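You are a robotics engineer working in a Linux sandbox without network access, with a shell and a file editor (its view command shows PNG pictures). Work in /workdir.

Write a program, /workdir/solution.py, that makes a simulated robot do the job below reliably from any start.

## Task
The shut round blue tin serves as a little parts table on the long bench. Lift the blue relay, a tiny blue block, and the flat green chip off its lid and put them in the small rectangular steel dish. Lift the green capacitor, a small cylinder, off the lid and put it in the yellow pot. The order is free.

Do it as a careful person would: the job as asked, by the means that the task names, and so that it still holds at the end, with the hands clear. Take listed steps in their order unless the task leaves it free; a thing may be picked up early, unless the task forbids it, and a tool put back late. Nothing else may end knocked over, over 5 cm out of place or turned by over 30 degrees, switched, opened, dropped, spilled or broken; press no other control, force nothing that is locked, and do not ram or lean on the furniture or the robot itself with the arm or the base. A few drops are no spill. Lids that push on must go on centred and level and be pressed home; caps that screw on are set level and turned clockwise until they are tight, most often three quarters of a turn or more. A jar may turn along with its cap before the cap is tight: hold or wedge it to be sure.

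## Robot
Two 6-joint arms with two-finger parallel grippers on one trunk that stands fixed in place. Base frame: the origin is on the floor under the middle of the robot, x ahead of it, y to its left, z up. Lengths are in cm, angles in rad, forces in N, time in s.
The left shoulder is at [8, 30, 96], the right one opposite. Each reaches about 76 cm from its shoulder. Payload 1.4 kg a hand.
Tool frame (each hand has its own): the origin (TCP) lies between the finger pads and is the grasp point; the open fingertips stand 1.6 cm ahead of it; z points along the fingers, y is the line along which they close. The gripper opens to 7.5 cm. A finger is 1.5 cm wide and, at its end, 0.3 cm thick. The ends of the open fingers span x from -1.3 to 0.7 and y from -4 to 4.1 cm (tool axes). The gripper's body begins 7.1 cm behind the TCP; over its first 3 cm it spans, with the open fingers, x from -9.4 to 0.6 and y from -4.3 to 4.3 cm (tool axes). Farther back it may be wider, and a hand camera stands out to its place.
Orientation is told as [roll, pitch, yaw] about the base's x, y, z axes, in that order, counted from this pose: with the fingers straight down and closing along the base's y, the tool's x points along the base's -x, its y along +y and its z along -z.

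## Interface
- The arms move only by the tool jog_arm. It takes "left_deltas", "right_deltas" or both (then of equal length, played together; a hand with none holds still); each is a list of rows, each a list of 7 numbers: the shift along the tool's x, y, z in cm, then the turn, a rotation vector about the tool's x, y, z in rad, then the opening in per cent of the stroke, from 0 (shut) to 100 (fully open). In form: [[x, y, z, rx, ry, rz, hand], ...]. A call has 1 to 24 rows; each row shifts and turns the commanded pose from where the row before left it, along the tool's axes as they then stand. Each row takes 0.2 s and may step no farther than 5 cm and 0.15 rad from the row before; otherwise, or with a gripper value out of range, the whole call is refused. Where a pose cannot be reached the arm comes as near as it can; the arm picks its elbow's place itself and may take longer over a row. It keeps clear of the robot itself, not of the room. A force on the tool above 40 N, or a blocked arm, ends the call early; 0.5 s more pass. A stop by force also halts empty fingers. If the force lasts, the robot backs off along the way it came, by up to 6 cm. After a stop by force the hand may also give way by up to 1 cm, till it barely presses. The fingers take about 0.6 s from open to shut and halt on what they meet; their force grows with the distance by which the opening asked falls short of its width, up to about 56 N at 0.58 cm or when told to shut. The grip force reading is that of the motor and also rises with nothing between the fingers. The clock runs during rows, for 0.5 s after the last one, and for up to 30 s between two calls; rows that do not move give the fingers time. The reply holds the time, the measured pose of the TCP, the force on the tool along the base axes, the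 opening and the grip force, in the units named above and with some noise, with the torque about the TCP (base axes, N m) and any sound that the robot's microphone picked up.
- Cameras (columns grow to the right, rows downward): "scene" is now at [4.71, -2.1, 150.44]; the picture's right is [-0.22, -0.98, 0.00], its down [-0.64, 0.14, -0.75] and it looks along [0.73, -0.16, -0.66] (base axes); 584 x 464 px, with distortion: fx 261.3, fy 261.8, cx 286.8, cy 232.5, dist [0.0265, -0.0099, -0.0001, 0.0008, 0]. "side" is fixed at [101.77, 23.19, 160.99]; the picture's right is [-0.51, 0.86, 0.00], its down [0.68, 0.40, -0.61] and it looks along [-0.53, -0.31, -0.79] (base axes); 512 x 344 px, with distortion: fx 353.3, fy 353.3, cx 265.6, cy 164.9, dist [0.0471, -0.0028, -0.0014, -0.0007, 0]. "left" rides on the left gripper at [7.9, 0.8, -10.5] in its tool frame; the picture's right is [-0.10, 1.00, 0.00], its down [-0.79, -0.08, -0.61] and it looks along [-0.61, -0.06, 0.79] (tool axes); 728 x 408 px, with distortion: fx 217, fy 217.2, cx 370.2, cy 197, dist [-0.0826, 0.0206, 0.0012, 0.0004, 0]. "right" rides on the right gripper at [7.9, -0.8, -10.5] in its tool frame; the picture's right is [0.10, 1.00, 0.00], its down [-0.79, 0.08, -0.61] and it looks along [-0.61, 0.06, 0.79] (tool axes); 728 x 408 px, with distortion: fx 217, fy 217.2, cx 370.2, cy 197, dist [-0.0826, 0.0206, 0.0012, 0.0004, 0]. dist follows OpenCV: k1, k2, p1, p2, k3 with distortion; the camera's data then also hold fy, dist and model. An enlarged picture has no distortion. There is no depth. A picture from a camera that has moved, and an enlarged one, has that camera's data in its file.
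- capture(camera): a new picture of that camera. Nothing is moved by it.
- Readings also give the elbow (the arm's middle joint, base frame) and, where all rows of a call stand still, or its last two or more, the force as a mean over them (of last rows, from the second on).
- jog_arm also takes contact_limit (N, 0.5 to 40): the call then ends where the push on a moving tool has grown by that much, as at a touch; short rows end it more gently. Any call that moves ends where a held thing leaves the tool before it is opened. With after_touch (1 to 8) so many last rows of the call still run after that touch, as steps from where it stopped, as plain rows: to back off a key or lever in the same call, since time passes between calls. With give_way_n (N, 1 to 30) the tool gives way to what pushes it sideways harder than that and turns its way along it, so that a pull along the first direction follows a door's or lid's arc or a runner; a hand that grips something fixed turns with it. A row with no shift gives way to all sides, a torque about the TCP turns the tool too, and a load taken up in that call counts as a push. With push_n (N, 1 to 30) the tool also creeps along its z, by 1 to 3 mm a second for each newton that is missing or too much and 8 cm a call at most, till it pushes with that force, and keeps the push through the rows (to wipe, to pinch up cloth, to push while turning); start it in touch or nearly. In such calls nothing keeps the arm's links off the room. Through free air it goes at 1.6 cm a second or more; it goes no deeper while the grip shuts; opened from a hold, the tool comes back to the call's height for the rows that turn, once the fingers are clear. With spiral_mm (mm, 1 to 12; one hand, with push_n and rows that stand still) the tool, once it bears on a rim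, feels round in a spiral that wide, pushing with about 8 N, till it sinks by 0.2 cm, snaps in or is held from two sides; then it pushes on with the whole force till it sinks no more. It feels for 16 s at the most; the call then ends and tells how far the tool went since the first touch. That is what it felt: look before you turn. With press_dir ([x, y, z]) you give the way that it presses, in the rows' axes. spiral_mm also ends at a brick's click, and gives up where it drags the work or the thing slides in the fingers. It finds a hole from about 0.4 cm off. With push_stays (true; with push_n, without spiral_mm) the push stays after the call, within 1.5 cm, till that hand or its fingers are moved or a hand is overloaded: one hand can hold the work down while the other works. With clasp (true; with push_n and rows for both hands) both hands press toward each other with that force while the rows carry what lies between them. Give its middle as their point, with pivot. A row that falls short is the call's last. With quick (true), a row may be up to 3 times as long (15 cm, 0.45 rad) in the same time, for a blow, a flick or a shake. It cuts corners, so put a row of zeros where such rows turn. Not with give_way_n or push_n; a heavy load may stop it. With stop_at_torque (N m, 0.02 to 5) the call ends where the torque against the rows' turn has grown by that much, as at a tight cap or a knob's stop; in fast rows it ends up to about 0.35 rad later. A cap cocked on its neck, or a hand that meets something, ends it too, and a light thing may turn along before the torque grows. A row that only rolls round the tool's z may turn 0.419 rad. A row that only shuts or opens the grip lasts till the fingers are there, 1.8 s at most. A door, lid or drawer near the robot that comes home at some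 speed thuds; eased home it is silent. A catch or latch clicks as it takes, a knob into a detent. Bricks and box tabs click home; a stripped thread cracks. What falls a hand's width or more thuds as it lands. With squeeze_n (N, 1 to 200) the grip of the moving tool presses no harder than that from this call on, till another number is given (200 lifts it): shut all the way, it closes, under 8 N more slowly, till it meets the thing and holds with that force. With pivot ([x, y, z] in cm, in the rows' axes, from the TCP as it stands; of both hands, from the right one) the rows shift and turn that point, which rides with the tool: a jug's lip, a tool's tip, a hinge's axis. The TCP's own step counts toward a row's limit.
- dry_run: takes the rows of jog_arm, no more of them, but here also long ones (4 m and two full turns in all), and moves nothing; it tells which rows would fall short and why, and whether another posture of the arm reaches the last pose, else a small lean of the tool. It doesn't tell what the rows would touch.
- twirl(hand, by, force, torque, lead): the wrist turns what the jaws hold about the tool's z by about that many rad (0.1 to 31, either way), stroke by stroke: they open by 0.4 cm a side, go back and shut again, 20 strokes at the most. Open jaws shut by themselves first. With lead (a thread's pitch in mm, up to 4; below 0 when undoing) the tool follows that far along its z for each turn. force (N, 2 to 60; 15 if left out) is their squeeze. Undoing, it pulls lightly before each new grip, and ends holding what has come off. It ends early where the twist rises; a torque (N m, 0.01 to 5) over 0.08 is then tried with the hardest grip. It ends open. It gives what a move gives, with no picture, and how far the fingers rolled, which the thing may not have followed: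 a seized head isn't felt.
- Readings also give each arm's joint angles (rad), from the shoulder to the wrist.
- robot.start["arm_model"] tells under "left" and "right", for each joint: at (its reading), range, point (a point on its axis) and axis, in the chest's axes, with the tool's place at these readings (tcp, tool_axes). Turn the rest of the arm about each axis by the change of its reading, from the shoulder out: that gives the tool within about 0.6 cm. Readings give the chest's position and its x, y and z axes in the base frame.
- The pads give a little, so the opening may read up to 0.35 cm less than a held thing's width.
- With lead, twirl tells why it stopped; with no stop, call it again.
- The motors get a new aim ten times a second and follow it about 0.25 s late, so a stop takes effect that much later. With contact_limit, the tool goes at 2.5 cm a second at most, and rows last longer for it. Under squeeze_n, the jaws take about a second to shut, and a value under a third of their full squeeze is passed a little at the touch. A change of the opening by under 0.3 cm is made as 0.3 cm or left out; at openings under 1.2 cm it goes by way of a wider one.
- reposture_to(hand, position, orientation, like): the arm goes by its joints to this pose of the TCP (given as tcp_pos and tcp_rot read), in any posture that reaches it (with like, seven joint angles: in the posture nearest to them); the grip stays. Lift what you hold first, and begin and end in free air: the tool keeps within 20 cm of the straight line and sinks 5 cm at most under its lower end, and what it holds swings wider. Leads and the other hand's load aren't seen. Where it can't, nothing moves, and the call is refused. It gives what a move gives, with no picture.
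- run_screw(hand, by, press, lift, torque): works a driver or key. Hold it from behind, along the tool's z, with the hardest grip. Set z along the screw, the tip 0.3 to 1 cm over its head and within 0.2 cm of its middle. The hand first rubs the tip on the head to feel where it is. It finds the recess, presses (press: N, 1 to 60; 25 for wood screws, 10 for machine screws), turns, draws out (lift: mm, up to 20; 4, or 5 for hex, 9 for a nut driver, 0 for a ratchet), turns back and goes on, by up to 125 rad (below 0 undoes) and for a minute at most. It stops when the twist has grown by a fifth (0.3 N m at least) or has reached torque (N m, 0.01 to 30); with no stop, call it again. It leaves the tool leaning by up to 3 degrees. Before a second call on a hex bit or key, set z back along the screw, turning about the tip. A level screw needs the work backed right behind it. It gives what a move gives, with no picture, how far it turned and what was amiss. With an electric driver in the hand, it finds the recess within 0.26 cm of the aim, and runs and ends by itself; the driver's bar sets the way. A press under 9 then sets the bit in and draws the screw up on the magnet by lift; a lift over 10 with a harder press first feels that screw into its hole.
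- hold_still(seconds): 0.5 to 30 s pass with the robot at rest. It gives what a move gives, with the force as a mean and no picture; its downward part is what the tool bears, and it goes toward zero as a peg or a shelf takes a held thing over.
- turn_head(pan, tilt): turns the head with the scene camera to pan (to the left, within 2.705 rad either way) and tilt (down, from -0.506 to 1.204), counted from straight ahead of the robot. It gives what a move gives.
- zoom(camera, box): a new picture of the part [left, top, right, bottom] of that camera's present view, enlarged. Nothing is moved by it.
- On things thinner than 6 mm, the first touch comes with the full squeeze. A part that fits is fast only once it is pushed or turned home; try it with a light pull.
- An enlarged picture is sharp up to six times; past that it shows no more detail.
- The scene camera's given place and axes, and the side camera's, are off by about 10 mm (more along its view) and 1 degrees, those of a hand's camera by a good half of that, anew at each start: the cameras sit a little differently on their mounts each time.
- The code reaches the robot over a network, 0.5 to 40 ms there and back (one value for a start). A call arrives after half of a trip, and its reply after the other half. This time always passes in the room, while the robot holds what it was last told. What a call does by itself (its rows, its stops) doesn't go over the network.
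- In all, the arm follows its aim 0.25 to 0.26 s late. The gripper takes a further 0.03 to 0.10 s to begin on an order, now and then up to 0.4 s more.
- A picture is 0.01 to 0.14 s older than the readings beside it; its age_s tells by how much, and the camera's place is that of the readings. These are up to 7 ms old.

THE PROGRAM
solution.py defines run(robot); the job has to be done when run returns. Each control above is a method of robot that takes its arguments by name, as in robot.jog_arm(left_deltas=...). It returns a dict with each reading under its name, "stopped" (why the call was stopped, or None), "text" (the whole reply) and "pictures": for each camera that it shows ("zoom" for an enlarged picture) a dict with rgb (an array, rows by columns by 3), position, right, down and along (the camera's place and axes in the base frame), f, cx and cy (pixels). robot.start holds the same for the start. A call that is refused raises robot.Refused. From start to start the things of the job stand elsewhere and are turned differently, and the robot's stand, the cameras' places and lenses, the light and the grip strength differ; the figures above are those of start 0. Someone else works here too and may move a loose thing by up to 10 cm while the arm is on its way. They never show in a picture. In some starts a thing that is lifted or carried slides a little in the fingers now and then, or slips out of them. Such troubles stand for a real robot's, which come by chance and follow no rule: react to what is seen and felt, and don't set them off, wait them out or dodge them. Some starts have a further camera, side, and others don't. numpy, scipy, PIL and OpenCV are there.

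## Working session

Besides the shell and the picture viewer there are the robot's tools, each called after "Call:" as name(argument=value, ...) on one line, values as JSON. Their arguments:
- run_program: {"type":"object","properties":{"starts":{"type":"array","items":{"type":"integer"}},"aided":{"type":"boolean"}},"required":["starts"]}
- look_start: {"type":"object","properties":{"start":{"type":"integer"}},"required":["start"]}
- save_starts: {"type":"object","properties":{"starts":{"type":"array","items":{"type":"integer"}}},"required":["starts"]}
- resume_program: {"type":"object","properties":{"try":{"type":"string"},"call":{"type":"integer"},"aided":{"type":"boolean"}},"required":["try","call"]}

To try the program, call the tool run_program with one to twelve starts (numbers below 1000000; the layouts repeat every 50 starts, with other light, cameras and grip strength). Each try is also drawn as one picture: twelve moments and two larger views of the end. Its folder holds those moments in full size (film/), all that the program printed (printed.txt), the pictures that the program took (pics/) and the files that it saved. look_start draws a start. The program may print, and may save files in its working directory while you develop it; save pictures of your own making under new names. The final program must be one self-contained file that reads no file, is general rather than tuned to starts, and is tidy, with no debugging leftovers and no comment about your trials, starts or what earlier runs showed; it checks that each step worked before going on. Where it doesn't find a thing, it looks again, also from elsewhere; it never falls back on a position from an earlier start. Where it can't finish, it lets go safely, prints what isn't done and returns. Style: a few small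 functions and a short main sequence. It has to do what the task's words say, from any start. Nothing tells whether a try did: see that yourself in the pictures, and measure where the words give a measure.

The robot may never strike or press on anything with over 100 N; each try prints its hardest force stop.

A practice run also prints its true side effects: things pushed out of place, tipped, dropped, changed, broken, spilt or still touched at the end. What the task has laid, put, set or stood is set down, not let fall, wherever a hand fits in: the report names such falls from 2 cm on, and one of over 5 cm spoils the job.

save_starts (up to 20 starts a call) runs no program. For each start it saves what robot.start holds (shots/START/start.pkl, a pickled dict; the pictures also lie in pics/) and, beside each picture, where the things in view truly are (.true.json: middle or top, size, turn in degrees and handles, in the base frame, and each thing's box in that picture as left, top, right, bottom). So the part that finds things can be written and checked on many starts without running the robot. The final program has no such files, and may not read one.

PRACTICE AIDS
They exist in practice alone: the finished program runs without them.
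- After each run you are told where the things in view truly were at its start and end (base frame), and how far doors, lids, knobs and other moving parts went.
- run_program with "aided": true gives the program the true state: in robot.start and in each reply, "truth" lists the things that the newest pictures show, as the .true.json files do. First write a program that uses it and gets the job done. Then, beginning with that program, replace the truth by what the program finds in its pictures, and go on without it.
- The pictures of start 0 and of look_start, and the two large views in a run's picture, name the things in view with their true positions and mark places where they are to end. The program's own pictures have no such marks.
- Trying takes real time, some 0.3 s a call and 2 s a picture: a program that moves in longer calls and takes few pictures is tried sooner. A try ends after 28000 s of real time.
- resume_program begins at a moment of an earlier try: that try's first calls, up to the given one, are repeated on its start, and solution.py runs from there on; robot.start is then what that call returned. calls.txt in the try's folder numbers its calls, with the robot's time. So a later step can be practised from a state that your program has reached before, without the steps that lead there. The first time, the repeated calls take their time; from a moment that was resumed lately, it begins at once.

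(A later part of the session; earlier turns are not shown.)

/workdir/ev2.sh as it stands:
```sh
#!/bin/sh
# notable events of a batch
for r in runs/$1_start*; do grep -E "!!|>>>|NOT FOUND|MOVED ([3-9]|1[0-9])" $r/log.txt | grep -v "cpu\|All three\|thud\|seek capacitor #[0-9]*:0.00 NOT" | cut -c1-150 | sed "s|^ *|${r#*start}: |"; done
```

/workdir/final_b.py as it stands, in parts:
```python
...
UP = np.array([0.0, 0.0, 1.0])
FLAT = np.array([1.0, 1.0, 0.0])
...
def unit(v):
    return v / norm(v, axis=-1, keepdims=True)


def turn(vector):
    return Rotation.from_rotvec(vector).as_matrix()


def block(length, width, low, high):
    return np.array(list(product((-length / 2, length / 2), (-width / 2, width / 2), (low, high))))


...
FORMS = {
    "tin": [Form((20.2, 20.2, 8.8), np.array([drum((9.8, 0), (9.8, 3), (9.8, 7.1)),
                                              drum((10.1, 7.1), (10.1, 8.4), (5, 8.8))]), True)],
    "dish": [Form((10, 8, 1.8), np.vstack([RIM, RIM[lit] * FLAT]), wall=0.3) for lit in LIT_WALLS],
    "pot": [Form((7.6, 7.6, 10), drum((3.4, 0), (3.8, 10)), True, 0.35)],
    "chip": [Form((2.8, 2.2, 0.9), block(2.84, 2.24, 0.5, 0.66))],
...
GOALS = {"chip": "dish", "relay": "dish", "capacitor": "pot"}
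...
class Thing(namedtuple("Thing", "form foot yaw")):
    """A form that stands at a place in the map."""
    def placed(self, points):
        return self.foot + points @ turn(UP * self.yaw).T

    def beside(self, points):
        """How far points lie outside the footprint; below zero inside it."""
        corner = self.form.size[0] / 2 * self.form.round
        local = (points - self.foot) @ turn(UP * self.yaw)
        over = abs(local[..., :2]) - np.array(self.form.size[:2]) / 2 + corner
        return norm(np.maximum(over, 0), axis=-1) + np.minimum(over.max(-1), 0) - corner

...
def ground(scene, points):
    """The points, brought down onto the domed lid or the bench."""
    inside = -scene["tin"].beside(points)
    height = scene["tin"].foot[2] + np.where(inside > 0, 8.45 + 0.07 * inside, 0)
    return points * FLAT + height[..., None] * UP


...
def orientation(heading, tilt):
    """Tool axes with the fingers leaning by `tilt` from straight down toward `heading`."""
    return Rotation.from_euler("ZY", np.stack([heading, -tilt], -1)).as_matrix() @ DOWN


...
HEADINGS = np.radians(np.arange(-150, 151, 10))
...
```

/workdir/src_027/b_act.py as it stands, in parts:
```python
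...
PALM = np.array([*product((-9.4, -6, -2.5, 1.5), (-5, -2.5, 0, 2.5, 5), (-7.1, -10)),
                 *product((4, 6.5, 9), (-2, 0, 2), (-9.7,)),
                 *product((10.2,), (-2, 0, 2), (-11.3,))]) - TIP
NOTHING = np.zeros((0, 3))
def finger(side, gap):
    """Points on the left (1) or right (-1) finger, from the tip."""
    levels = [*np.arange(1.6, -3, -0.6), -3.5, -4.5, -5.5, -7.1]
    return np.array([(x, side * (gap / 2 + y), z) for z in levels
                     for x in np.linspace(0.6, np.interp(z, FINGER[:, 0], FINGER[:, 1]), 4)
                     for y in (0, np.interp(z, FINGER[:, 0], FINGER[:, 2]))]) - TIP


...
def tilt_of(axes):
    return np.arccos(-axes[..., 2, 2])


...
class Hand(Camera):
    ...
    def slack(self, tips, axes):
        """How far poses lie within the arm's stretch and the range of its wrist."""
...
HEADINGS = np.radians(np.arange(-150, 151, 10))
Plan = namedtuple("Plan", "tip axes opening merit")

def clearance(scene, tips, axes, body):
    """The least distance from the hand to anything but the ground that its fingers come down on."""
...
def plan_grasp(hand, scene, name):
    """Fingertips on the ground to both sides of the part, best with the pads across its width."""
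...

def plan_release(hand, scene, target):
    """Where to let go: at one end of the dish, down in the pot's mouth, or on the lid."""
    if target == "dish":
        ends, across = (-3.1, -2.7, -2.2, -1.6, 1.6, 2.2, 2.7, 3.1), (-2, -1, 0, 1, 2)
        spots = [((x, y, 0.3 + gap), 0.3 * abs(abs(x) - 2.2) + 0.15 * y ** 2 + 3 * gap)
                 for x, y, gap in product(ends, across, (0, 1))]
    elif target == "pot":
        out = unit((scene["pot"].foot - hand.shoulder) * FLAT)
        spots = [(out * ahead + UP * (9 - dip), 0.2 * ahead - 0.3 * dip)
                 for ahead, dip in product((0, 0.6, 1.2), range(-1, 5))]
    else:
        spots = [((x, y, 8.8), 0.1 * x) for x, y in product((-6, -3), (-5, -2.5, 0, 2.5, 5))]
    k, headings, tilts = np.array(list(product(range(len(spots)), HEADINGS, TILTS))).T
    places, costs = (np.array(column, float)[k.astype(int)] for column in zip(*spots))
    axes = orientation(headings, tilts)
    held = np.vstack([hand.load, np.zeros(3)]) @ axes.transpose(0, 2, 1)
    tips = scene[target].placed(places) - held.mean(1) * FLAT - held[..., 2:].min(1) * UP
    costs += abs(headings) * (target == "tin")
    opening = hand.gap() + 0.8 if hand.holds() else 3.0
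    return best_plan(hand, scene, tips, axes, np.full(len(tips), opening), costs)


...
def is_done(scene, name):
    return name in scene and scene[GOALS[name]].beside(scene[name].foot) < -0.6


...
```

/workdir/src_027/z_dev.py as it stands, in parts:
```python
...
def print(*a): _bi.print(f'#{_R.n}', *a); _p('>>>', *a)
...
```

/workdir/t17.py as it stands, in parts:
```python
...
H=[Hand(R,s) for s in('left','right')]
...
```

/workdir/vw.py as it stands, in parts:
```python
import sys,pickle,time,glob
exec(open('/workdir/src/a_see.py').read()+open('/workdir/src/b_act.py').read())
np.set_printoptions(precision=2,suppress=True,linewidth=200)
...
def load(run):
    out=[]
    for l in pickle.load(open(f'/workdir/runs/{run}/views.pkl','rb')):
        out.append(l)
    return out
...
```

```bash
cd /workdir && python - <<'E'
s=open('src/b_act.py').read()
old=s[s.index('    if target == "dish":\n        ends'):s.index('        spots = [(out * ahead')]
new='''    out = unit((scene[target].foot - hand.shoulder) * FLAT) @ turn(UP * scene[target].yaw)
    if target == "dish":    # the far end first, which leaves the way to the near one free
        ends, across = (-3.1, -2.7, -2.2, -1.6, 1.6, 2.2, 2.7, 3.1), (-2, -1, 0, 1, 2)
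        spots = [((x, y, 0.3 + gap),
                  0.3 * abs(abs(x) - 2.2) - FARK * out[0] * x + 0.15 * y ** 2 + 3 * gap)
                 for x, y, gap in product(ends, across, (0, 1))]
    elif target == "pot":
'''
open('src/b_act.py','w').write(s.replace(old,new).replace('Plan = namedtuple','FARK = 0.2\nPlan = namedtuple'))
E
./mk.sh; sed -n 1,12p vw.py | cut -c1-160
cat > t22.py <<'E'
# Monte-Carlo: room for the second part in the dish
exec(open('t17.py').read().split("OFF=")[0])
OFF={'relay':(-6.3,3),'chip':(0,6.8),'capacitor':(-4.1,-4.9)}
def job(a):
    global FARK
    seed,x,k=a;FARK=k;plan_release.__globals__['FARK']=k;rg=np.random.default_rng(seed); tin=np.array([x,-4 if x==60 else rg.choice([1,-4]),78.])
    sc={'tin':Thing(FORMS['tin'][0],tin,0.)}
    while True:
        sc['dish']=Thing(FORMS['dish'][0],tin+(rg.uniform(8 if x==60 else -6,14),rg.uniform(16,24),0),rg.uniform(0,3.14))
        if sc['dish'].beside(tin)>11.5: break
    for n in OFF: sc[n]=Thing(FORMS[n][0],ground(sc,tin+(*OFF[n],0)),0.)
    out=[]
    for n,h in (('chip',H[0]),('relay',H[0])):
        h.load=NOTHING;p=plan_grasp(h,sc,n)
        part=sc.pop(n);l,w,ht=part.form.size
        h.load=(part.placed(block(l,w,0,ht))-p.tip)@p.axes;h.reply[h.name+'_finger_gap']=w
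        q=plan_release(h,sc,GOALS[n])
        if q is None: h.load=NOTHING;out+=[0,0,0,0];continue
        body=np.vstack([finger(1,q.opening),finger(-1,q.opening),PALM,h.load])
        room=clearance(sc,q.tip[None],q.axes[None],body)[0];h.load,load=NOTHING,h.load
        low=(q.tip+load@q.axes.T)[:,2].min()-78
        out+=[room,low>0.8,np.degrees(tilt_of(q.axes)),h.slack(q.tip[None],q.axes[None])[0]]
        sc[n]=Thing(part.form,ground(sc,q.tip+q.axes@load.mean(0)+0.4*q.axes[:,2]),np.arctan2(q.axes[1,2],q.axes[0,2]))
    return out+[norm(sc['chip'].foot-sc['relay'].foot) if 'relay' in sc and 'chip' in sc else 0]
for x in (60,55):
  for k in map(float,sys.argv[2:]):
    with Pool(2) as P: r=np.array(P.map(job,[(s,x,k) for s in range(int(sys.argv[1]))]),float)
    print(f'x {x} k {k}: chip room<.6 {np.mean(r[:,0]<.6):.2f} raised {r[:,1].mean():.2f} tilt {r[:,2].mean():.0f} | relay none {np.mean(r[:,4]==0):.2f} room<.5 {np.mean(r[:,4]<.5):.2f} room<.8 {np.mean(r[:,4]<.8):.2f} raised {r[:,5].mean():.2f} tilt {r[:,6].mean():.0f} | apart {np.percentile(r[:,8],[0,10,50]).round(1)}',flush=True)
E
time python t22.py 80 0 0.1 0.2 0.35
```

```text
886 solution.py
import sys,pickle,time,glob
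exec(open('/workdir/src/a_see.py').read()+open('/workdir/src/b_act.py').read())
np.set_printoptions(precision=2,suppress=True,linewidth=200)
TN={'tin':'biscuit tin','dish':'screw dish','pot':'yellow pot','chip':'memory chip','relay':'relay','capacitor':'bulged capacitor'}
ALL=list({f.size:f for fs in FORMS.values() for f in fs[::1 if len(fs)<4 else 9]}.values())
def de(t): return None if t is None else Thing(ALL[t[0]],t[1],t[2])
def load(run):
    out=[]
    for l in pickle.load(open(f'/workdir/runs/{run}/views.pkl','rb')):
        out.append(l)
    return out
def mkview(l):
x 60 k 0.0: chip room<.6 0.33 raised 0.00 tilt 48 | relay none 0.00 room<.5 0.33 room<.8 0.91 raised 0.17 tilt 51 | apart [1.  1.2 3.8]
x 60 k 0.1: chip room<.6 0.31 raised 0.00 tilt 49 | relay none 0.00 room<.5 0.30 room<.8 0.86 raised 0.19 tilt 50 | apart [1.  1.2 3.8]
x 60 k 0.2: chip room<.6 0.31 raised 0.00 tilt 49 | relay none 0.00 room<.5 0.26 room<.8 0.86 raised 0.19 tilt 50 | apart [1.  1.2 3.8]
x 60 k 0.35: chip room<.6 0.33 raised 0.00 tilt 50 | relay none 0.00 room<.5 0.19 room<.8 0.90 raised 0.19 tilt 49 | apart [1.  1.2 3.9]
x 55 k 0.0: chip room<.6 0.00 raised 0.00 tilt 28 | relay none 0.00 room<.5 0.01 room<.8 0.29 raised 0.00 tilt 33 | apart [3.7 3.8 3.9]
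x 55 k 0.1: chip room<.6 0.00 raised 0.00 tilt 30 | relay none 0.00 room<.5 0.01 room<.8 0.26 raised 0.00 tilt 29 | apart [3.6 3.8 3.9]
x 55 k 0.2: chip room<.6 0.00 raised 0.00 tilt 32 | relay none 0.00 room<.5 0.01 room<.8 0.25 raised 0.00 tilt 27 | apart [3.6 3.8 3.8]
x 55 k 0.35: chip room<.6 0.00 raised 0.00 tilt 32 | relay none 0.00 room<.5 0.00 room<.8 0.35 raised 0.00 tilt 28 | apart [3.4 3.8 3.8]
real	6m32.840s
user	8m19.054s
sys	0m33.012s
```

```bash
cd /workdir && cat > t23.py <<'E'
exec(open('t17.py').read().split("OFF=")[0])
OFF={'relay':(-6.3,3),'chip':(0,6.8),'capacitor':(-4.1,-4.9)}
tin=np.array([60,-4,78.]);sc={'tin':Thing(FORMS['tin'][0],tin,0.)}
sc['dish']=Thing(FORMS['dish'][0],np.array([float(sys.argv[1]),14.1,78]),0.02)
for n in OFF: sc[n]=Thing(FORMS[n][0],ground(sc,tin+(*OFF[n],0)),0.)
h=H[0]
for n in ('chip','relay'):
    h.load=NOTHING;p=plan_grasp(h,sc,n);part=sc.pop(n);l,w,ht=part.form.size
    h.load=(part.placed(block(l,w,0,ht))-p.tip)@p.axes
    body=np.vstack([finger(1,w+.7),finger(-1,w+.7),PALM,h.load])
    print(n,'grasp tilt',np.degrees(tilt_of(p.axes)))
    hd,tl=np.array(list(product(HEADINGS,np.radians(np.arange(30,70,2))))).T;axes=orientation(hd,tl)
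    held=np.vstack([h.load,np.zeros(3)])@axes.transpose(0,2,1)
    for gap in (0,0.5,1):
      for y in (-2,-1.5,-1,0,1,1.5,2):
        row=[]
        for x in (-3.1,-2.7,-2.2,-1.6,-.8,0,1.6,2.2,2.7,3.1):
            tips=sc['dish'].placed(np.array([x,y,.3+gap]))-held.mean(1)*FLAT-held[...,2:].min(1)*UP
            ok=np.flatnonzero(np.minimum(h.slack(tips,axes),h.slack(tips+6*UP,axes))>1.2)
            if len(ok)==0: row.append('    -   ');continue
            c=clearance(sc,tips[ok],axes[ok],body);k=ok[c.argmax()]
            row.append(f'{c.max():5.2f}/{np.degrees(tl[k]):2.0f}')
        print(gap,f'{y:4}',*row)
E
python t23.py 73.9
```

```text
chip grasp tilt 45.99999999999999
0   -2 -0.12/52 -0.10/54 -0.11/54 -0.11/54 -0.11/54 -0.21/56 -1.74/62 -2.25/64 -2.25/64 -2.76/66
0 -1.5  0.14/50  0.14/50  0.29/50  0.34/52  0.31/54 -0.21/56 -1.23/60 -1.74/62 -2.25/64 -2.76/66
0   -1  0.14/50  0.14/50  0.49/52  0.49/52  0.31/54 -0.21/56 -1.23/60 -1.74/62 -2.25/64 -2.76/66
0    0  0.15/48  0.15/48  0.52/50  0.70/52  0.31/54 -0.21/56 -1.23/60 -1.74/62 -1.74/62 -2.25/64
0    1  0.15/48  0.16/48  0.52/50  0.49/52  0.31/54  0.28/54 -0.72/58 -1.23/60 -1.74/62 -2.25/64
0  1.5  0.15/48  0.15/48  0.32/52  0.31/54  0.10/54 -0.02/54 -0.72/58 -1.23/60 -1.74/62 -2.25/64
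0    2 -0.10/54 -0.08/52 -0.08/54 -0.10/54 -0.10/54 -0.12/54 -0.72/58 -1.23/60 -1.74/62 -1.74/62
0.5   -2 -0.09/56 -0.05/56 -0.05/56 -0.05/56 -0.05/56 -0.22/58 -1.24/62 -1.75/64 -1.75/64 -2.26/66
0.5 -1.5  0.15/50  0.26/50  0.34/54  0.34/54  0.34/54  0.29/56 -1.24/62 -1.24/62 -1.75/64 -2.26/66
0.5   -1  0.15/50  0.55/50  0.64/50  0.84/52  0.81/54  0.29/56 -0.73/60 -1.24/62 -1.75/64 -2.26/66
0.5    0  0.17/48  0.55/50  0.64/50  0.99/52  0.81/54  0.29/56 -0.73/60 -1.24/62 -1.75/64 -1.75/64
0.5    1  0.17/48  0.55/50  0.64/50  0.81/54  0.60/54  0.48/54 -0.73/60 -0.73/60 -1.24/62 -1.75/64
0.5  1.5  0.17/48  0.30/52  0.36/54  0.36/54  0.29/56  0.24/56 -0.22/58 -0.73/60 -1.24/62 -1.75/64
0.5    2 -0.10/56 -0.08/52 -0.08/54 -0.09/56 -0.10/56 -0.10/56 -0.22/58 -0.73/60 -1.24/62 -1.24/62
1   -2  0.01/58  0.08/58  0.08/58  0.08/58  0.08/58  0.08/58 -0.74/62 -1.25/64 -1.25/64 -1.76/66
1 -1.5  0.28/58  0.39/54  0.45/56  0.45/56  0.45/56  0.40/56 -0.74/62 -0.74/62 -1.25/64 -1.76/66
1   -1  0.28/58  0.55/50  0.76/50  0.84/54  0.84/54  0.79/56 -0.23/60 -0.74/62 -1.25/64 -1.76/66
1    0  0.28/58  0.55/50  1.04/52  1.18/52  1.31/54  0.79/56 -0.23/60 -0.74/62 -1.25/64 -1.25/64
1    1  0.28/58  0.55/50  0.78/54  0.86/54  0.79/56  0.74/56 -0.23/60 -0.74/62 -0.74/62 -1.25/64
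1  1.5  0.28/58  0.39/54  0.41/56  0.41/56  0.40/56  0.36/56  0.28/58 -0.23/60 -0.74/62 -1.25/64
1    2  0.03/58  0.10/58  0.10/58  0.10/58  0.10/58  0.10/58 -0.01/58 -0.23/60 -0.74/62 -1.25/64
relay grasp tilt 37.99999999999999
0   -2  0.07/54  0.15/54  0.15/54  0.15/54  0.15/54 -0.61/58 -1.65/62 -2.17/64 -2.69/66 -2.69/66
0 -1.5  0.19/50  0.28/50  0.48/52  0.60/52  0.43/54 -0.09/56 -1.65/62 -1.65/62 -2.17/64 -2.69/66
0   -1  0.19/50  0.28/50  0.61/52  0.62/52  0.43/54 -0.09/56 -1.13/60 -1.65/62 -2.17/64 -2.69/66
0    0  0.20/48  0.30/48  0.63/50  0.73/52  0.43/54 -0.09/56 -1.13/60 -1.65/62 -2.17/64 -2.17/64
0    1  0.20/48  0.30/48  0.63/50  0.67/52  0.61/52  0.43/54 -1.13/60 -1.13/60 -1.65/62 -2.17/64
0  1.5  0.20/48  0.30/48  0.40/50  0.43/54  0.40/54  0.23/54 -0.61/58 -1.13/60 -1.65/62 -2.17/64
0    2  0.01/48  0.17/54  0.17/54  0.17/54  0.01/52 -0.09/56 -0.61/58 -1.13/60 -1.65/62 -2.17/64
0.5   -2  0.20/52  0.21/52  0.21/52  0.20/54  0.20/56 -0.11/58 -1.15/62 -1.67/64 -2.19/66 -2.19/66
0.5 -1.5  0.40/50  0.57/54  0.65/54  0.65/54  0.65/54  0.41/56 -1.15/62 -1.67/64 -1.67/64 -2.19/66
0.5   -1  0.40/50  0.59/50  0.78/50  0.94/52  0.93/54  0.41/56 -0.63/60 -1.15/62 -1.67/64 -2.19/66
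0.5    0  0.40/48  0.59/50  0.78/50  1.12/52  0.93/54  0.41/56 -0.63/60 -1.15/62 -1.67/64 -1.67/64
0.5    1  0.40/48  0.59/50  0.78/50  0.93/54  0.90/54  0.73/54 -0.63/60 -1.15/62 -1.15/62 -1.67/64
0.5  1.5  0.40/48  0.51/48  0.67/54  0.67/54  0.51/54  0.41/56 -0.63/60 -0.63/60 -1.15/62 -1.67/64
0.5    2  0.21/52  0.21/52  0.21/52  0.21/54  0.21/56  0.10/56 -0.11/58 -0.63/60 -1.15/62 -1.67/64
1   -2  0.32/58  0.39/58  0.39/58  0.39/58  0.32/56  0.25/58 -0.65/62 -1.17/64 -1.69/66 -1.69/66
1 -1.5  0.59/56  0.70/52  0.71/52  0.70/54  0.70/56  0.39/58 -0.65/62 -1.17/64 -1.17/64 -1.69/66
1   -1  0.59/56  0.89/52  1.07/54  1.15/54  1.15/54  0.91/56 -0.65/62 -0.65/62 -1.17/64 -1.69/66
1    0  0.59/56  0.89/52  1.08/52  1.25/52  1.43/54  0.91/56 -0.13/60 -0.65/62 -1.17/64 -1.17/64
1    1  0.59/56  0.89/52  1.01/50  1.17/54  1.01/54  0.91/56 -0.13/60 -0.65/62 -0.65/62 -1.17/64
1  1.5  0.59/56  0.71/52  0.71/52  0.71/54  0.71/56  0.60/56 -0.13/60 -0.13/60 -0.65/62 -1.17/64
1    2  0.32/58  0.39/58  0.32/58  0.32/58  0.32/58  0.24/58  0.21/58 -0.13/60 -0.65/62 -1.17/64
```

```bash
cd /workdir && python - <<'E'
s=open('src/b_act.py').read()
old=s[s.index('    if target == "dish":    # the far'):s.index('    elif target == "pot":\n')]
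new='''    if target == "dish":    # the first part keeps to the far end or a side, out of the way
        first = not (is_done(scene, "chip") or is_done(scene, "relay"))
        ends, across = (-3.1, -2.7, -2.2, -1.6, 1.6, 2.2, 2.7, 3.1), (-2, -1.5, -1, 0, 1, 1.5, 2)
        spots = [((x, y, 0.3 + gap), 0.3 * abs(abs(x) - 2.2) + 0.15 * y ** 2 + 3 * gap
                  + FARK * (first and x * out[0] < FART and abs(y) < 1.5))
                 for x, y, gap in product(ends, across, (0, 1))]
'''
open('src/b_act.py','w').write(s.replace(old,new).replace('FARK = 0.2','FARK = 3; FART = -1.2'))
s=open('t22.py').read()
s=s.replace("for x in (60,55):","for x in (60,):").replace("FARK=k;plan_release.__globals__['FARK']=k;","FARK=k[0];globals()['FART']=k[1];").replace("map(float,sys.argv[2:])","map(eval,sys.argv[2:])").replace("| apart {np.percentile(r[:,8],[0,10,50]).round(1)}","| stacked {np.mean(r[:,8]<2.3):.2f}").replace("rg.uniform(8 if x==60 else -6,14)","rg.uniform(10 if x==60 else -6,15)")
open('t22.py','w').write(s)
E
time python t22.py 100 0,0 3,-1.2 3,-0.6 3,-1.45
```

```text
x 60 k (0, 0): chip room<.6 0.70 raised 0.03 tilt 50 | relay none 0.00 room<.5 0.36 room<.8 1.00 raised 0.40 tilt 52 | stacked 0.40
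x 60 k (3, -1.2): chip room<.6 0.77 raised 0.04 tilt 52 | relay none 0.00 room<.5 0.49 room<.8 1.00 raised 0.17 tilt 51 | stacked 0.15
x 60 k (3, -0.6): chip room<.6 0.77 raised 0.09 tilt 52 | relay none 0.00 room<.5 0.49 room<.8 0.99 raised 0.14 tilt 51 | stacked 0.11
x 60 k (3, -1.45): chip room<.6 0.76 raised 0.03 tilt 51 | relay none 0.00 room<.5 0.52 room<.8 1.00 raised 0.23 tilt 52 | stacked 0.23
real	4m18.965s
user	6m33.011s
sys	0m22.287s
```

```bash
cd /workdir && python - <<'E'
s=open('src/b_act.py').read()
old=s[s.index('def plan_release'):s.index('    elif target == "pot":\n')]
new='''def dish_spots(scene, out):
    """Places in the dish, with costs: the first part keeps to the far end or a side of it."""
    placed = [scene[name] for name in ("chip", "relay") if is_done(scene, name)]
    ends, across = (-3.1, -2.7, -2.2, -1.6, 1.6, 2.2, 2.7, 3.1), (-2, -1.5, -1, 0, 1, 1.5, 2)
    for x, y, gap in product(ends, across, (0, 1)):
        spot = np.array([x, y, 0.3 + gap])
        crowds = (placed[0].beside(scene["dish"].placed(spot)) < 1 if placed
                  else x * out[0] < FART and abs(y) < 1.5)
        yield spot, 0.3 * abs(abs(x) - 2.2) + 0.15 * y ** 2 + 3 * gap + FARK * crowds


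def plan_release(hand, scene, target):
    """Where to let go: in the dish, down in the pot's mouth, or on the lid."""
    out = unit((scene[target].foot - hand.shoulder) * FLAT) @ turn(UP * scene[target].yaw)
    if target == "dish":
        spots = list(dish_spots(scene, out))
'''
open('src/b_act.py','w').write(s.replace(old,new))
E
time python t22.py 100 3,-1.2 3,-0.6 2,-0.9
```

```text
x 60 k (3, -1.2): chip room<.6 0.77 raised 0.04 tilt 52 | relay none 0.00 room<.5 0.56 room<.8 1.00 raised 0.17 tilt 51 | stacked 0.04
x 60 k (3, -0.6): chip room<.6 0.77 raised 0.09 tilt 52 | relay none 0.00 room<.5 0.49 room<.8 1.00 raised 0.14 tilt 51 | stacked 0.00
x 60 k (2, -0.9): chip room<.6 0.76 raised 0.04 tilt 52 | relay none 0.00 room<.5 0.52 room<.8 0.99 raised 0.14 tilt 51 | stacked 0.03
real	3m55.105s
user	4m31.754s
sys	0m15.360s
```

```bash
cd /workdir && python - <<'E'
s=open('src/b_act.py').read()
s=s.replace('FARK = 3; FART = -1.2\n','').replace('< FART','< -0.6').replace('3 * gap + FARK * crowds','3 * (gap + crowds)')
open('src/b_act.py','w').write(s)
E
grep -n "FAR[KT]" src/*.py; sed -n '/^def dish_spots/,/^# ----/p' src/b_act.py; ./mk.sh; awk 'length>100' src/b_act.py
```

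```text
def dish_spots(scene, out):
    """Places in the dish, with costs: the first part keeps to the far end or a side of it."""
    placed = [scene[name] for name in ("chip", "relay") if is_done(scene, name)]
    ends, across = (-3.1, -2.7, -2.2, -1.6, 1.6, 2.2, 2.7, 3.1), (-2, -1.5, -1, 0, 1, 1.5, 2)
    for x, y, gap in product(ends, across, (0, 1)):
        spot = np.array([x, y, 0.3 + gap])
        crowds = (placed[0].beside(scene["dish"].placed(spot)) < 1 if placed
                  else x * out[0] < -0.6 and abs(y) < 1.5)
        yield spot, 0.3 * abs(abs(x) - 2.2) + 0.15 * y ** 2 + 3 * (gap + crowds)


def plan_release(hand, scene, target):
    """Where to let go: in the dish, down in the pot's mouth, or on the lid."""
    out = unit((scene[target].foot - hand.shoulder) * FLAT) @ turn(UP * scene[target].yaw)
    if target == "dish":
        spots = list(dish_spots(scene, out))
    elif target == "pot":
        spots = [(out * ahead + UP * (9 - dip), 0.2 * ahead - 0.3 * dip)
                 for ahead, dip in product((0, 0.6, 1.2), range(-1, 5))]
    else:
        spots = [((x, y, 8.8), 0.1 * x) for x, y in product((-6, -3), (-5, -2.5, 0, 2.5, 5))]
    k, headings, tilts = np.array(list(product(range(len(spots)), HEADINGS, TILTS))).T
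    places, costs = (np.array(column, float)[k.astype(int)] for column in zip(*spots))
    axes = orientation(headings, tilts)
    held = np.vstack([hand.load, np.zeros(3)]) @ axes.transpose(0, 2, 1)
    tips = scene[target].placed(places) - held.mean(1) * FLAT - held[..., 2:].min(1) * UP
    costs += abs(headings) * (target == "tin")
    opening = hand.gap() + 0.8 if hand.holds() else 3.0
    return best_plan(hand, scene, tips, axes, np.full(len(tips), opening), costs)


# ---------------------------------------------------------------- the job
893 solution.py
```

Call:
run_program(starts=[47,97,147,197,247,297,33,83,233,38], aided=true)

```text
start 47: the program ran to its end; ended at 159 s after 163 calls; force stops 0; side effects: none; picture: runs/030_start47/film.png
truly, at the start (base frame, cm): bulged capacitor middle [55.9, -8.9, 88.2], turned 180.0 degrees; yellow pot middle [55.2, -26.6, 83.0], turned -79.0 degrees; relay middle [53.7, -1.0, 87.8], turned -180.0 degrees; screw dish middle [73.7, 14.1, 78.9], turned 1.0 degrees; memory chip middle [60.0, 2.8, 87.3], turned -180.0 degrees; lid middle [60.0, -4.0, 86.8], turned -180.0 degrees; biscuit tin middle [60.0, -4.0, 82.2], turned -180.0 degrees
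truly, at the end (base frame, cm): bulged capacitor middle [56.0, -27.0, 79.2], turned -143.0 degrees; yellow pot middle [55.2, -26.7, 83.0], turned -79.0 degrees; relay middle [71.5, 15.6, 79.3], turned -175.0 degrees; screw dish middle [74.0, 14.1, 78.9], turned 1.0 degrees; memory chip middle [72.3, 12.5, 78.7], turned 179.0 degrees; lid middle [60.2, -4.1, 86.8], turned -180.0 degrees
#163 All three parts are in place.
#163 cpu 21 s

start 97: the program ran to its end; ended at 159 s after 160 calls; force stops 0; side effects: none; picture: runs/030_start97/film.png
truly, at the start (base frame, cm): bulged capacitor middle [55.9, -8.9, 88.2], turned 180.0 degrees; yellow pot middle [55.2, -26.6, 83.0], turned -79.0 degrees; relay middle [53.7, -1.0, 87.8], turned -180.0 degrees; screw dish middle [73.7, 14.1, 78.9], turned 1.0 degrees; memory chip middle [60.0, 2.8, 87.3], turned -180.0 degrees; lid middle [60.0, -4.0, 86.8], turned -180.0 degrees; biscuit tin middle [60.0, -4.0, 82.2], turned -180.0 degrees
truly, at the end (base frame, cm): bulged capacitor middle [54.0, -25.8, 79.2], turned -23.0 degrees; yellow pot middle [55.3, -26.5, 83.0], turned -79.0 degrees; relay middle [71.6, 15.6, 79.3], turned 176.0 degrees; screw dish middle [73.7, 14.1, 78.9], turned 1.0 degrees; memory chip middle [71.9, 12.6, 78.7], turned 176.0 degrees; lid middle [60.1, -4.0, 86.8], turned -180.0 degrees
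#160 All three parts are in place.
#160 cpu 21 s

start 147: the program ran to its end; ended at 167 s after 175 calls; force stops 0; side effects: none; picture: runs/030_start147/film.png
truly, at the start (base frame, cm): bulged capacitor middle [55.9, -8.9, 88.2], turned 180.0 degrees; yellow pot middle [55.2, -26.6, 83.0], turned -79.0 degrees; relay middle [53.7, -1.0, 87.8], turned -180.0 degrees; screw dish middle [73.7, 14.1, 78.9], turned 1.0 degrees; memory chip middle [60.0, 2.8, 87.3], turned -180.0 degrees; lid middle [60.0, -4.0, 86.8], turned -180.0 degrees; biscuit tin middle [60.0, -4.0, 82.2], turned -180.0 degrees
truly, at the end (base frame, cm): bulged capacitor middle [55.1, -25.7, 79.2], turned 155.0 degrees; yellow pot middle [55.2, -26.6, 83.0], turned -79.0 degrees; relay middle [71.1, 15.5, 79.3], turned -174.0 degrees; screw dish middle [73.8, 14.0, 78.9], turned 1.0 degrees; memory chip middle [72.3, 12.2, 78.7], turned 167.0 degrees; lid middle [60.2, -4.1, 86.8], turned -180.0 degrees
#175 All three parts are in place.
#175 cpu 22 s

start 197: the program ran to its end; ended at 151 s after 163 calls; force stops 0; side effects: none; picture: runs/030_start197/film.png
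truly, at the start (base frame, cm): bulged capacitor middle [55.9, -8.9, 88.2], turned 180.0 degrees; yellow pot middle [55.2, -26.6, 83.0], turned -79.0 degrees; relay middle [53.7, -1.0, 87.8], turned -180.0 degrees; screw dish middle [73.7, 14.1, 78.9], turned 1.0 degrees; memory chip middle [60.0, 2.8, 87.3], turned -180.0 degrees; lid middle [60.0, -4.0, 86.8], turned -180.0 degrees; biscuit tin middle [60.0, -4.0, 82.2], turned -180.0 degrees
truly, at the end (base frame, cm): bulged capacitor middle [55.5, -27.0, 79.2], turned -69.0 degrees; yellow pot middle [55.0, -26.6, 83.0], turned -79.0 degrees; relay middle [71.4, 15.3, 79.3], turned 177.0 degrees; screw dish middle [73.9, 14.0, 78.9], turned 1.0 degrees; memory chip middle [72.3, 12.6, 78.7], turned 177.0 degrees; lid middle [60.2, -4.0, 86.8], turned -180.0 degrees
#163 All three parts are in place.
#163 cpu 19 s

start 247: the program ran to its end; ended at 164 s after 164 calls; force stops 0; side effects: none; picture: runs/030_start247/film.png
truly, at the start (base frame, cm): bulged capacitor middle [55.9, -8.9, 88.2], turned 180.0 degrees; yellow pot middle [55.2, -26.6, 83.0], turned -79.0 degrees; relay middle [53.7, -1.0, 87.8], turned -180.0 degrees; screw dish middle [73.7, 14.1, 78.9], turned 1.0 degrees; memory chip middle [60.0, 2.8, 87.3], turned -180.0 degrees; lid middle [60.0, -4.0, 86.8], turned -180.0 degrees; biscuit tin middle [60.0, -4.0, 82.2], turned -180.0 degrees
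truly, at the end (base frame, cm): bulged capacitor middle [54.3, -26.2, 79.8], turned 175.0 degrees; yellow pot middle [55.3, -26.6, 83.0], turned -79.0 degrees; relay middle [71.0, 16.0, 79.3], turned -174.0 degrees; screw dish middle [73.8, 14.2, 78.9], turned 1.0 degrees; memory chip middle [72.6, 12.5, 78.7], turned 176.0 degrees; lid middle [60.2, -4.1, 86.8], turned 180.0 degrees
#164 All three parts are in place.
#164 cpu 21 s

start 297: the program ran to its end; ended at 169 s after 182 calls; force stops 0; side effects: none; picture: runs/030_start297/film.png
truly, at the start (base frame, cm): bulged capacitor middle [55.9, -8.9, 88.2], turned 180.0 degrees; yellow pot middle [55.2, -26.6, 83.0], turned -79.0 degrees; relay middle [53.7, -1.0, 87.8], turned -180.0 degrees; screw dish middle [73.7, 14.1, 78.9], turned 1.0 degrees; memory chip middle [60.0, 2.8, 87.3], turned -180.0 degrees; lid middle [60.0, -4.0, 86.8], turned -180.0 degrees; biscuit tin middle [60.0, -4.0, 82.2], turned -180.0 degrees
truly, at the end (base frame, cm): bulged capacitor middle [55.7, -26.2, 79.2], turned -2.0 degrees; yellow pot middle [55.0, -26.9, 83.0], turned -78.0 degrees; relay middle [71.1, 15.0, 79.3], turned 176.0 degrees; screw dish middle [74.0, 14.0, 78.9], turned 1.0 degrees; memory chip middle [71.9, 12.2, 78.7], turned 166.0 degrees; lid middle [60.2, -4.0, 86.8], turned -180.0 degrees
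#182 All three parts are in place.
#182 cpu 22 s

start 33: the program ran to its end; ended at 156 s after 165 calls; force stops 0; side effects: none; picture: runs/030_start33/film.png
truly, at the start (base frame, cm): bulged capacitor middle [55.9, -8.9, 88.2], turned 180.0 degrees; yellow pot middle [55.9, -29.4, 83.0], turned -155.0 degrees; relay middle [53.7, -1.0, 87.8], turned -180.0 degrees; screw dish middle [72.5, 15.7, 78.9], turned 124.0 degrees; memory chip middle [60.0, 2.8, 87.3], turned -180.0 degrees; lid middle [60.0, -4.0, 86.8], turned -180.0 degrees; biscuit tin middle [60.0, -4.0, 82.2], turned -180.0 degrees
truly, at the end (base frame, cm): bulged capacitor middle [55.7, -28.6, 79.2], turned -146.0 degrees; yellow pot middle [55.8, -29.4, 83.0], turned -155.0 degrees; relay middle [71.2, 17.1, 79.3], turned -171.0 degrees; screw dish middle [72.5, 15.7, 78.9], turned 124.0 degrees; memory chip middle [74.0, 14.1, 78.7], turned 170.0 degrees; lid middle [60.1, -4.0, 86.8], turned -180.0 degrees
#165 All three parts are in place.
#165 cpu 19 s

start 83: the program ran to its end; ended at 156 s after 157 calls; force stops 0; side effects: none; picture: runs/030_start83/film.png
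truly, at the start (base frame, cm): bulged capacitor middle [55.9, -8.9, 88.2], turned 180.0 degrees; yellow pot middle [55.9, -29.4, 83.0], turned -155.0 degrees; relay middle [53.7, -1.0, 87.8], turned -180.0 degrees; screw dish middle [72.5, 15.7, 78.9], turned 124.0 degrees; memory chip middle [60.0, 2.8, 87.3], turned -180.0 degrees; lid middle [60.0, -4.0, 86.8], turned -180.0 degrees; biscuit tin middle [60.0, -4.0, 82.2], turned -180.0 degrees
truly, at the end (base frame, cm): bulged capacitor middle [56.8, -29.7, 79.2], turned -123.0 degrees; yellow pot middle [55.8, -29.4, 83.0], turned -155.0 degrees; relay middle [72.5, 17.7, 79.3], turned 150.0 degrees; screw dish middle [72.7, 15.7, 78.9], turned 124.0 degrees; memory chip middle [74.0, 14.3, 78.7], turned 169.0 degrees; lid middle [60.2, -4.0, 86.8], turned 180.0 degrees
#157 All three parts are in place.
#157 cpu 17 s

start 233: the program ran to its end; ended at 160 s after 166 calls; force stops 0; side effects: none; picture: runs/030_start233/film.png
truly, at the start (base frame, cm): bulged capacitor middle [55.9, -8.9, 88.2], turned 180.0 degrees; yellow pot middle [55.9, -29.4, 83.0], turned -155.0 degrees; relay middle [53.7, -1.0, 87.8], turned -180.0 degrees; screw dish middle [72.5, 15.7, 78.9], turned 124.0 degrees; memory chip middle [60.0, 2.8, 87.3], turned -180.0 degrees; lid middle [60.0, -4.0, 86.8], turned -180.0 degrees; biscuit tin middle [60.0, -4.0, 82.2], turned -180.0 degrees
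truly, at the end (base frame, cm): bulged capacitor middle [56.4, -31.0, 79.9], turned -158.0 degrees; yellow pot middle [55.9, -29.4, 83.0], turned -155.0 degrees; relay middle [74.0, 14.6, 79.3], turned 170.0 degrees; screw dish middle [72.5, 15.7, 78.9], turned 124.0 degrees; memory chip middle [70.8, 16.1, 78.7], turned -171.0 degrees; lid middle [60.1, -4.0, 86.8], turned 180.0 degrees
#166 All three parts are in place.
#166 cpu 21 s

start 38: the program ran to its end; ended at 156 s after 155 calls; force stops 0; side effects: none; picture: runs/030_start38/film.png
truly, at the start (base frame, cm): bulged capacitor middle [55.9, -8.9, 88.2], turned 180.0 degrees; yellow pot middle [78.3, -27.6, 83.0], turned 177.0 degrees; relay middle [53.7, -1.0, 87.8], turned -180.0 degrees; screw dish middle [69.7, 19.1, 78.9], turned 154.0 degrees; memory chip middle [60.0, 2.8, 87.3], turned -180.0 degrees; lid middle [60.0, -4.0, 86.8], turned -180.0 degrees; biscuit tin middle [60.0, -4.0, 82.2], turned -180.0 degrees
truly, at the end (base frame, cm): bulged capacitor middle [77.5, -28.6, 79.2], turned 70.0 degrees; yellow pot middle [78.3, -27.5, 83.0], turned 177.0 degrees; relay middle [68.2, 19.6, 79.3], turned 172.0 degrees; screw dish middle [69.7, 19.0, 78.9], turned 154.0 degrees; memory chip middle [71.9, 17.8, 78.7], turned 162.0 degrees; lid middle [60.2, -4.0, 86.8], turned -180.0 degrees
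#155 All three parts are in place.
#155 cpu 15 s
```

```bash
cd /workdir && ./ev2.sh 030 | grep -v "seek [a-z]*  NOT\|seek capacitor.*NOT"
```

```text
233: seek chip #148:0.00 #149:0.00 NOT FOUND
297: seek capacitor #33:0.64 #34:0.96 foot [62.95 -9.06 87.5 ] dz 0.19 yaw 0 h 2.8 MOVED 6.6
297: seek chip #152:0.74 #153:0.74 foot [75.18 10.39 76.88] dz -1.62 yaw 82 h 0.9 MOVED 3.7
297: seek chip #157:0.89 foot [71.71 10.79 78.48] dz -0.01 yaw -9 h 0.9 MOVED 3.9
```

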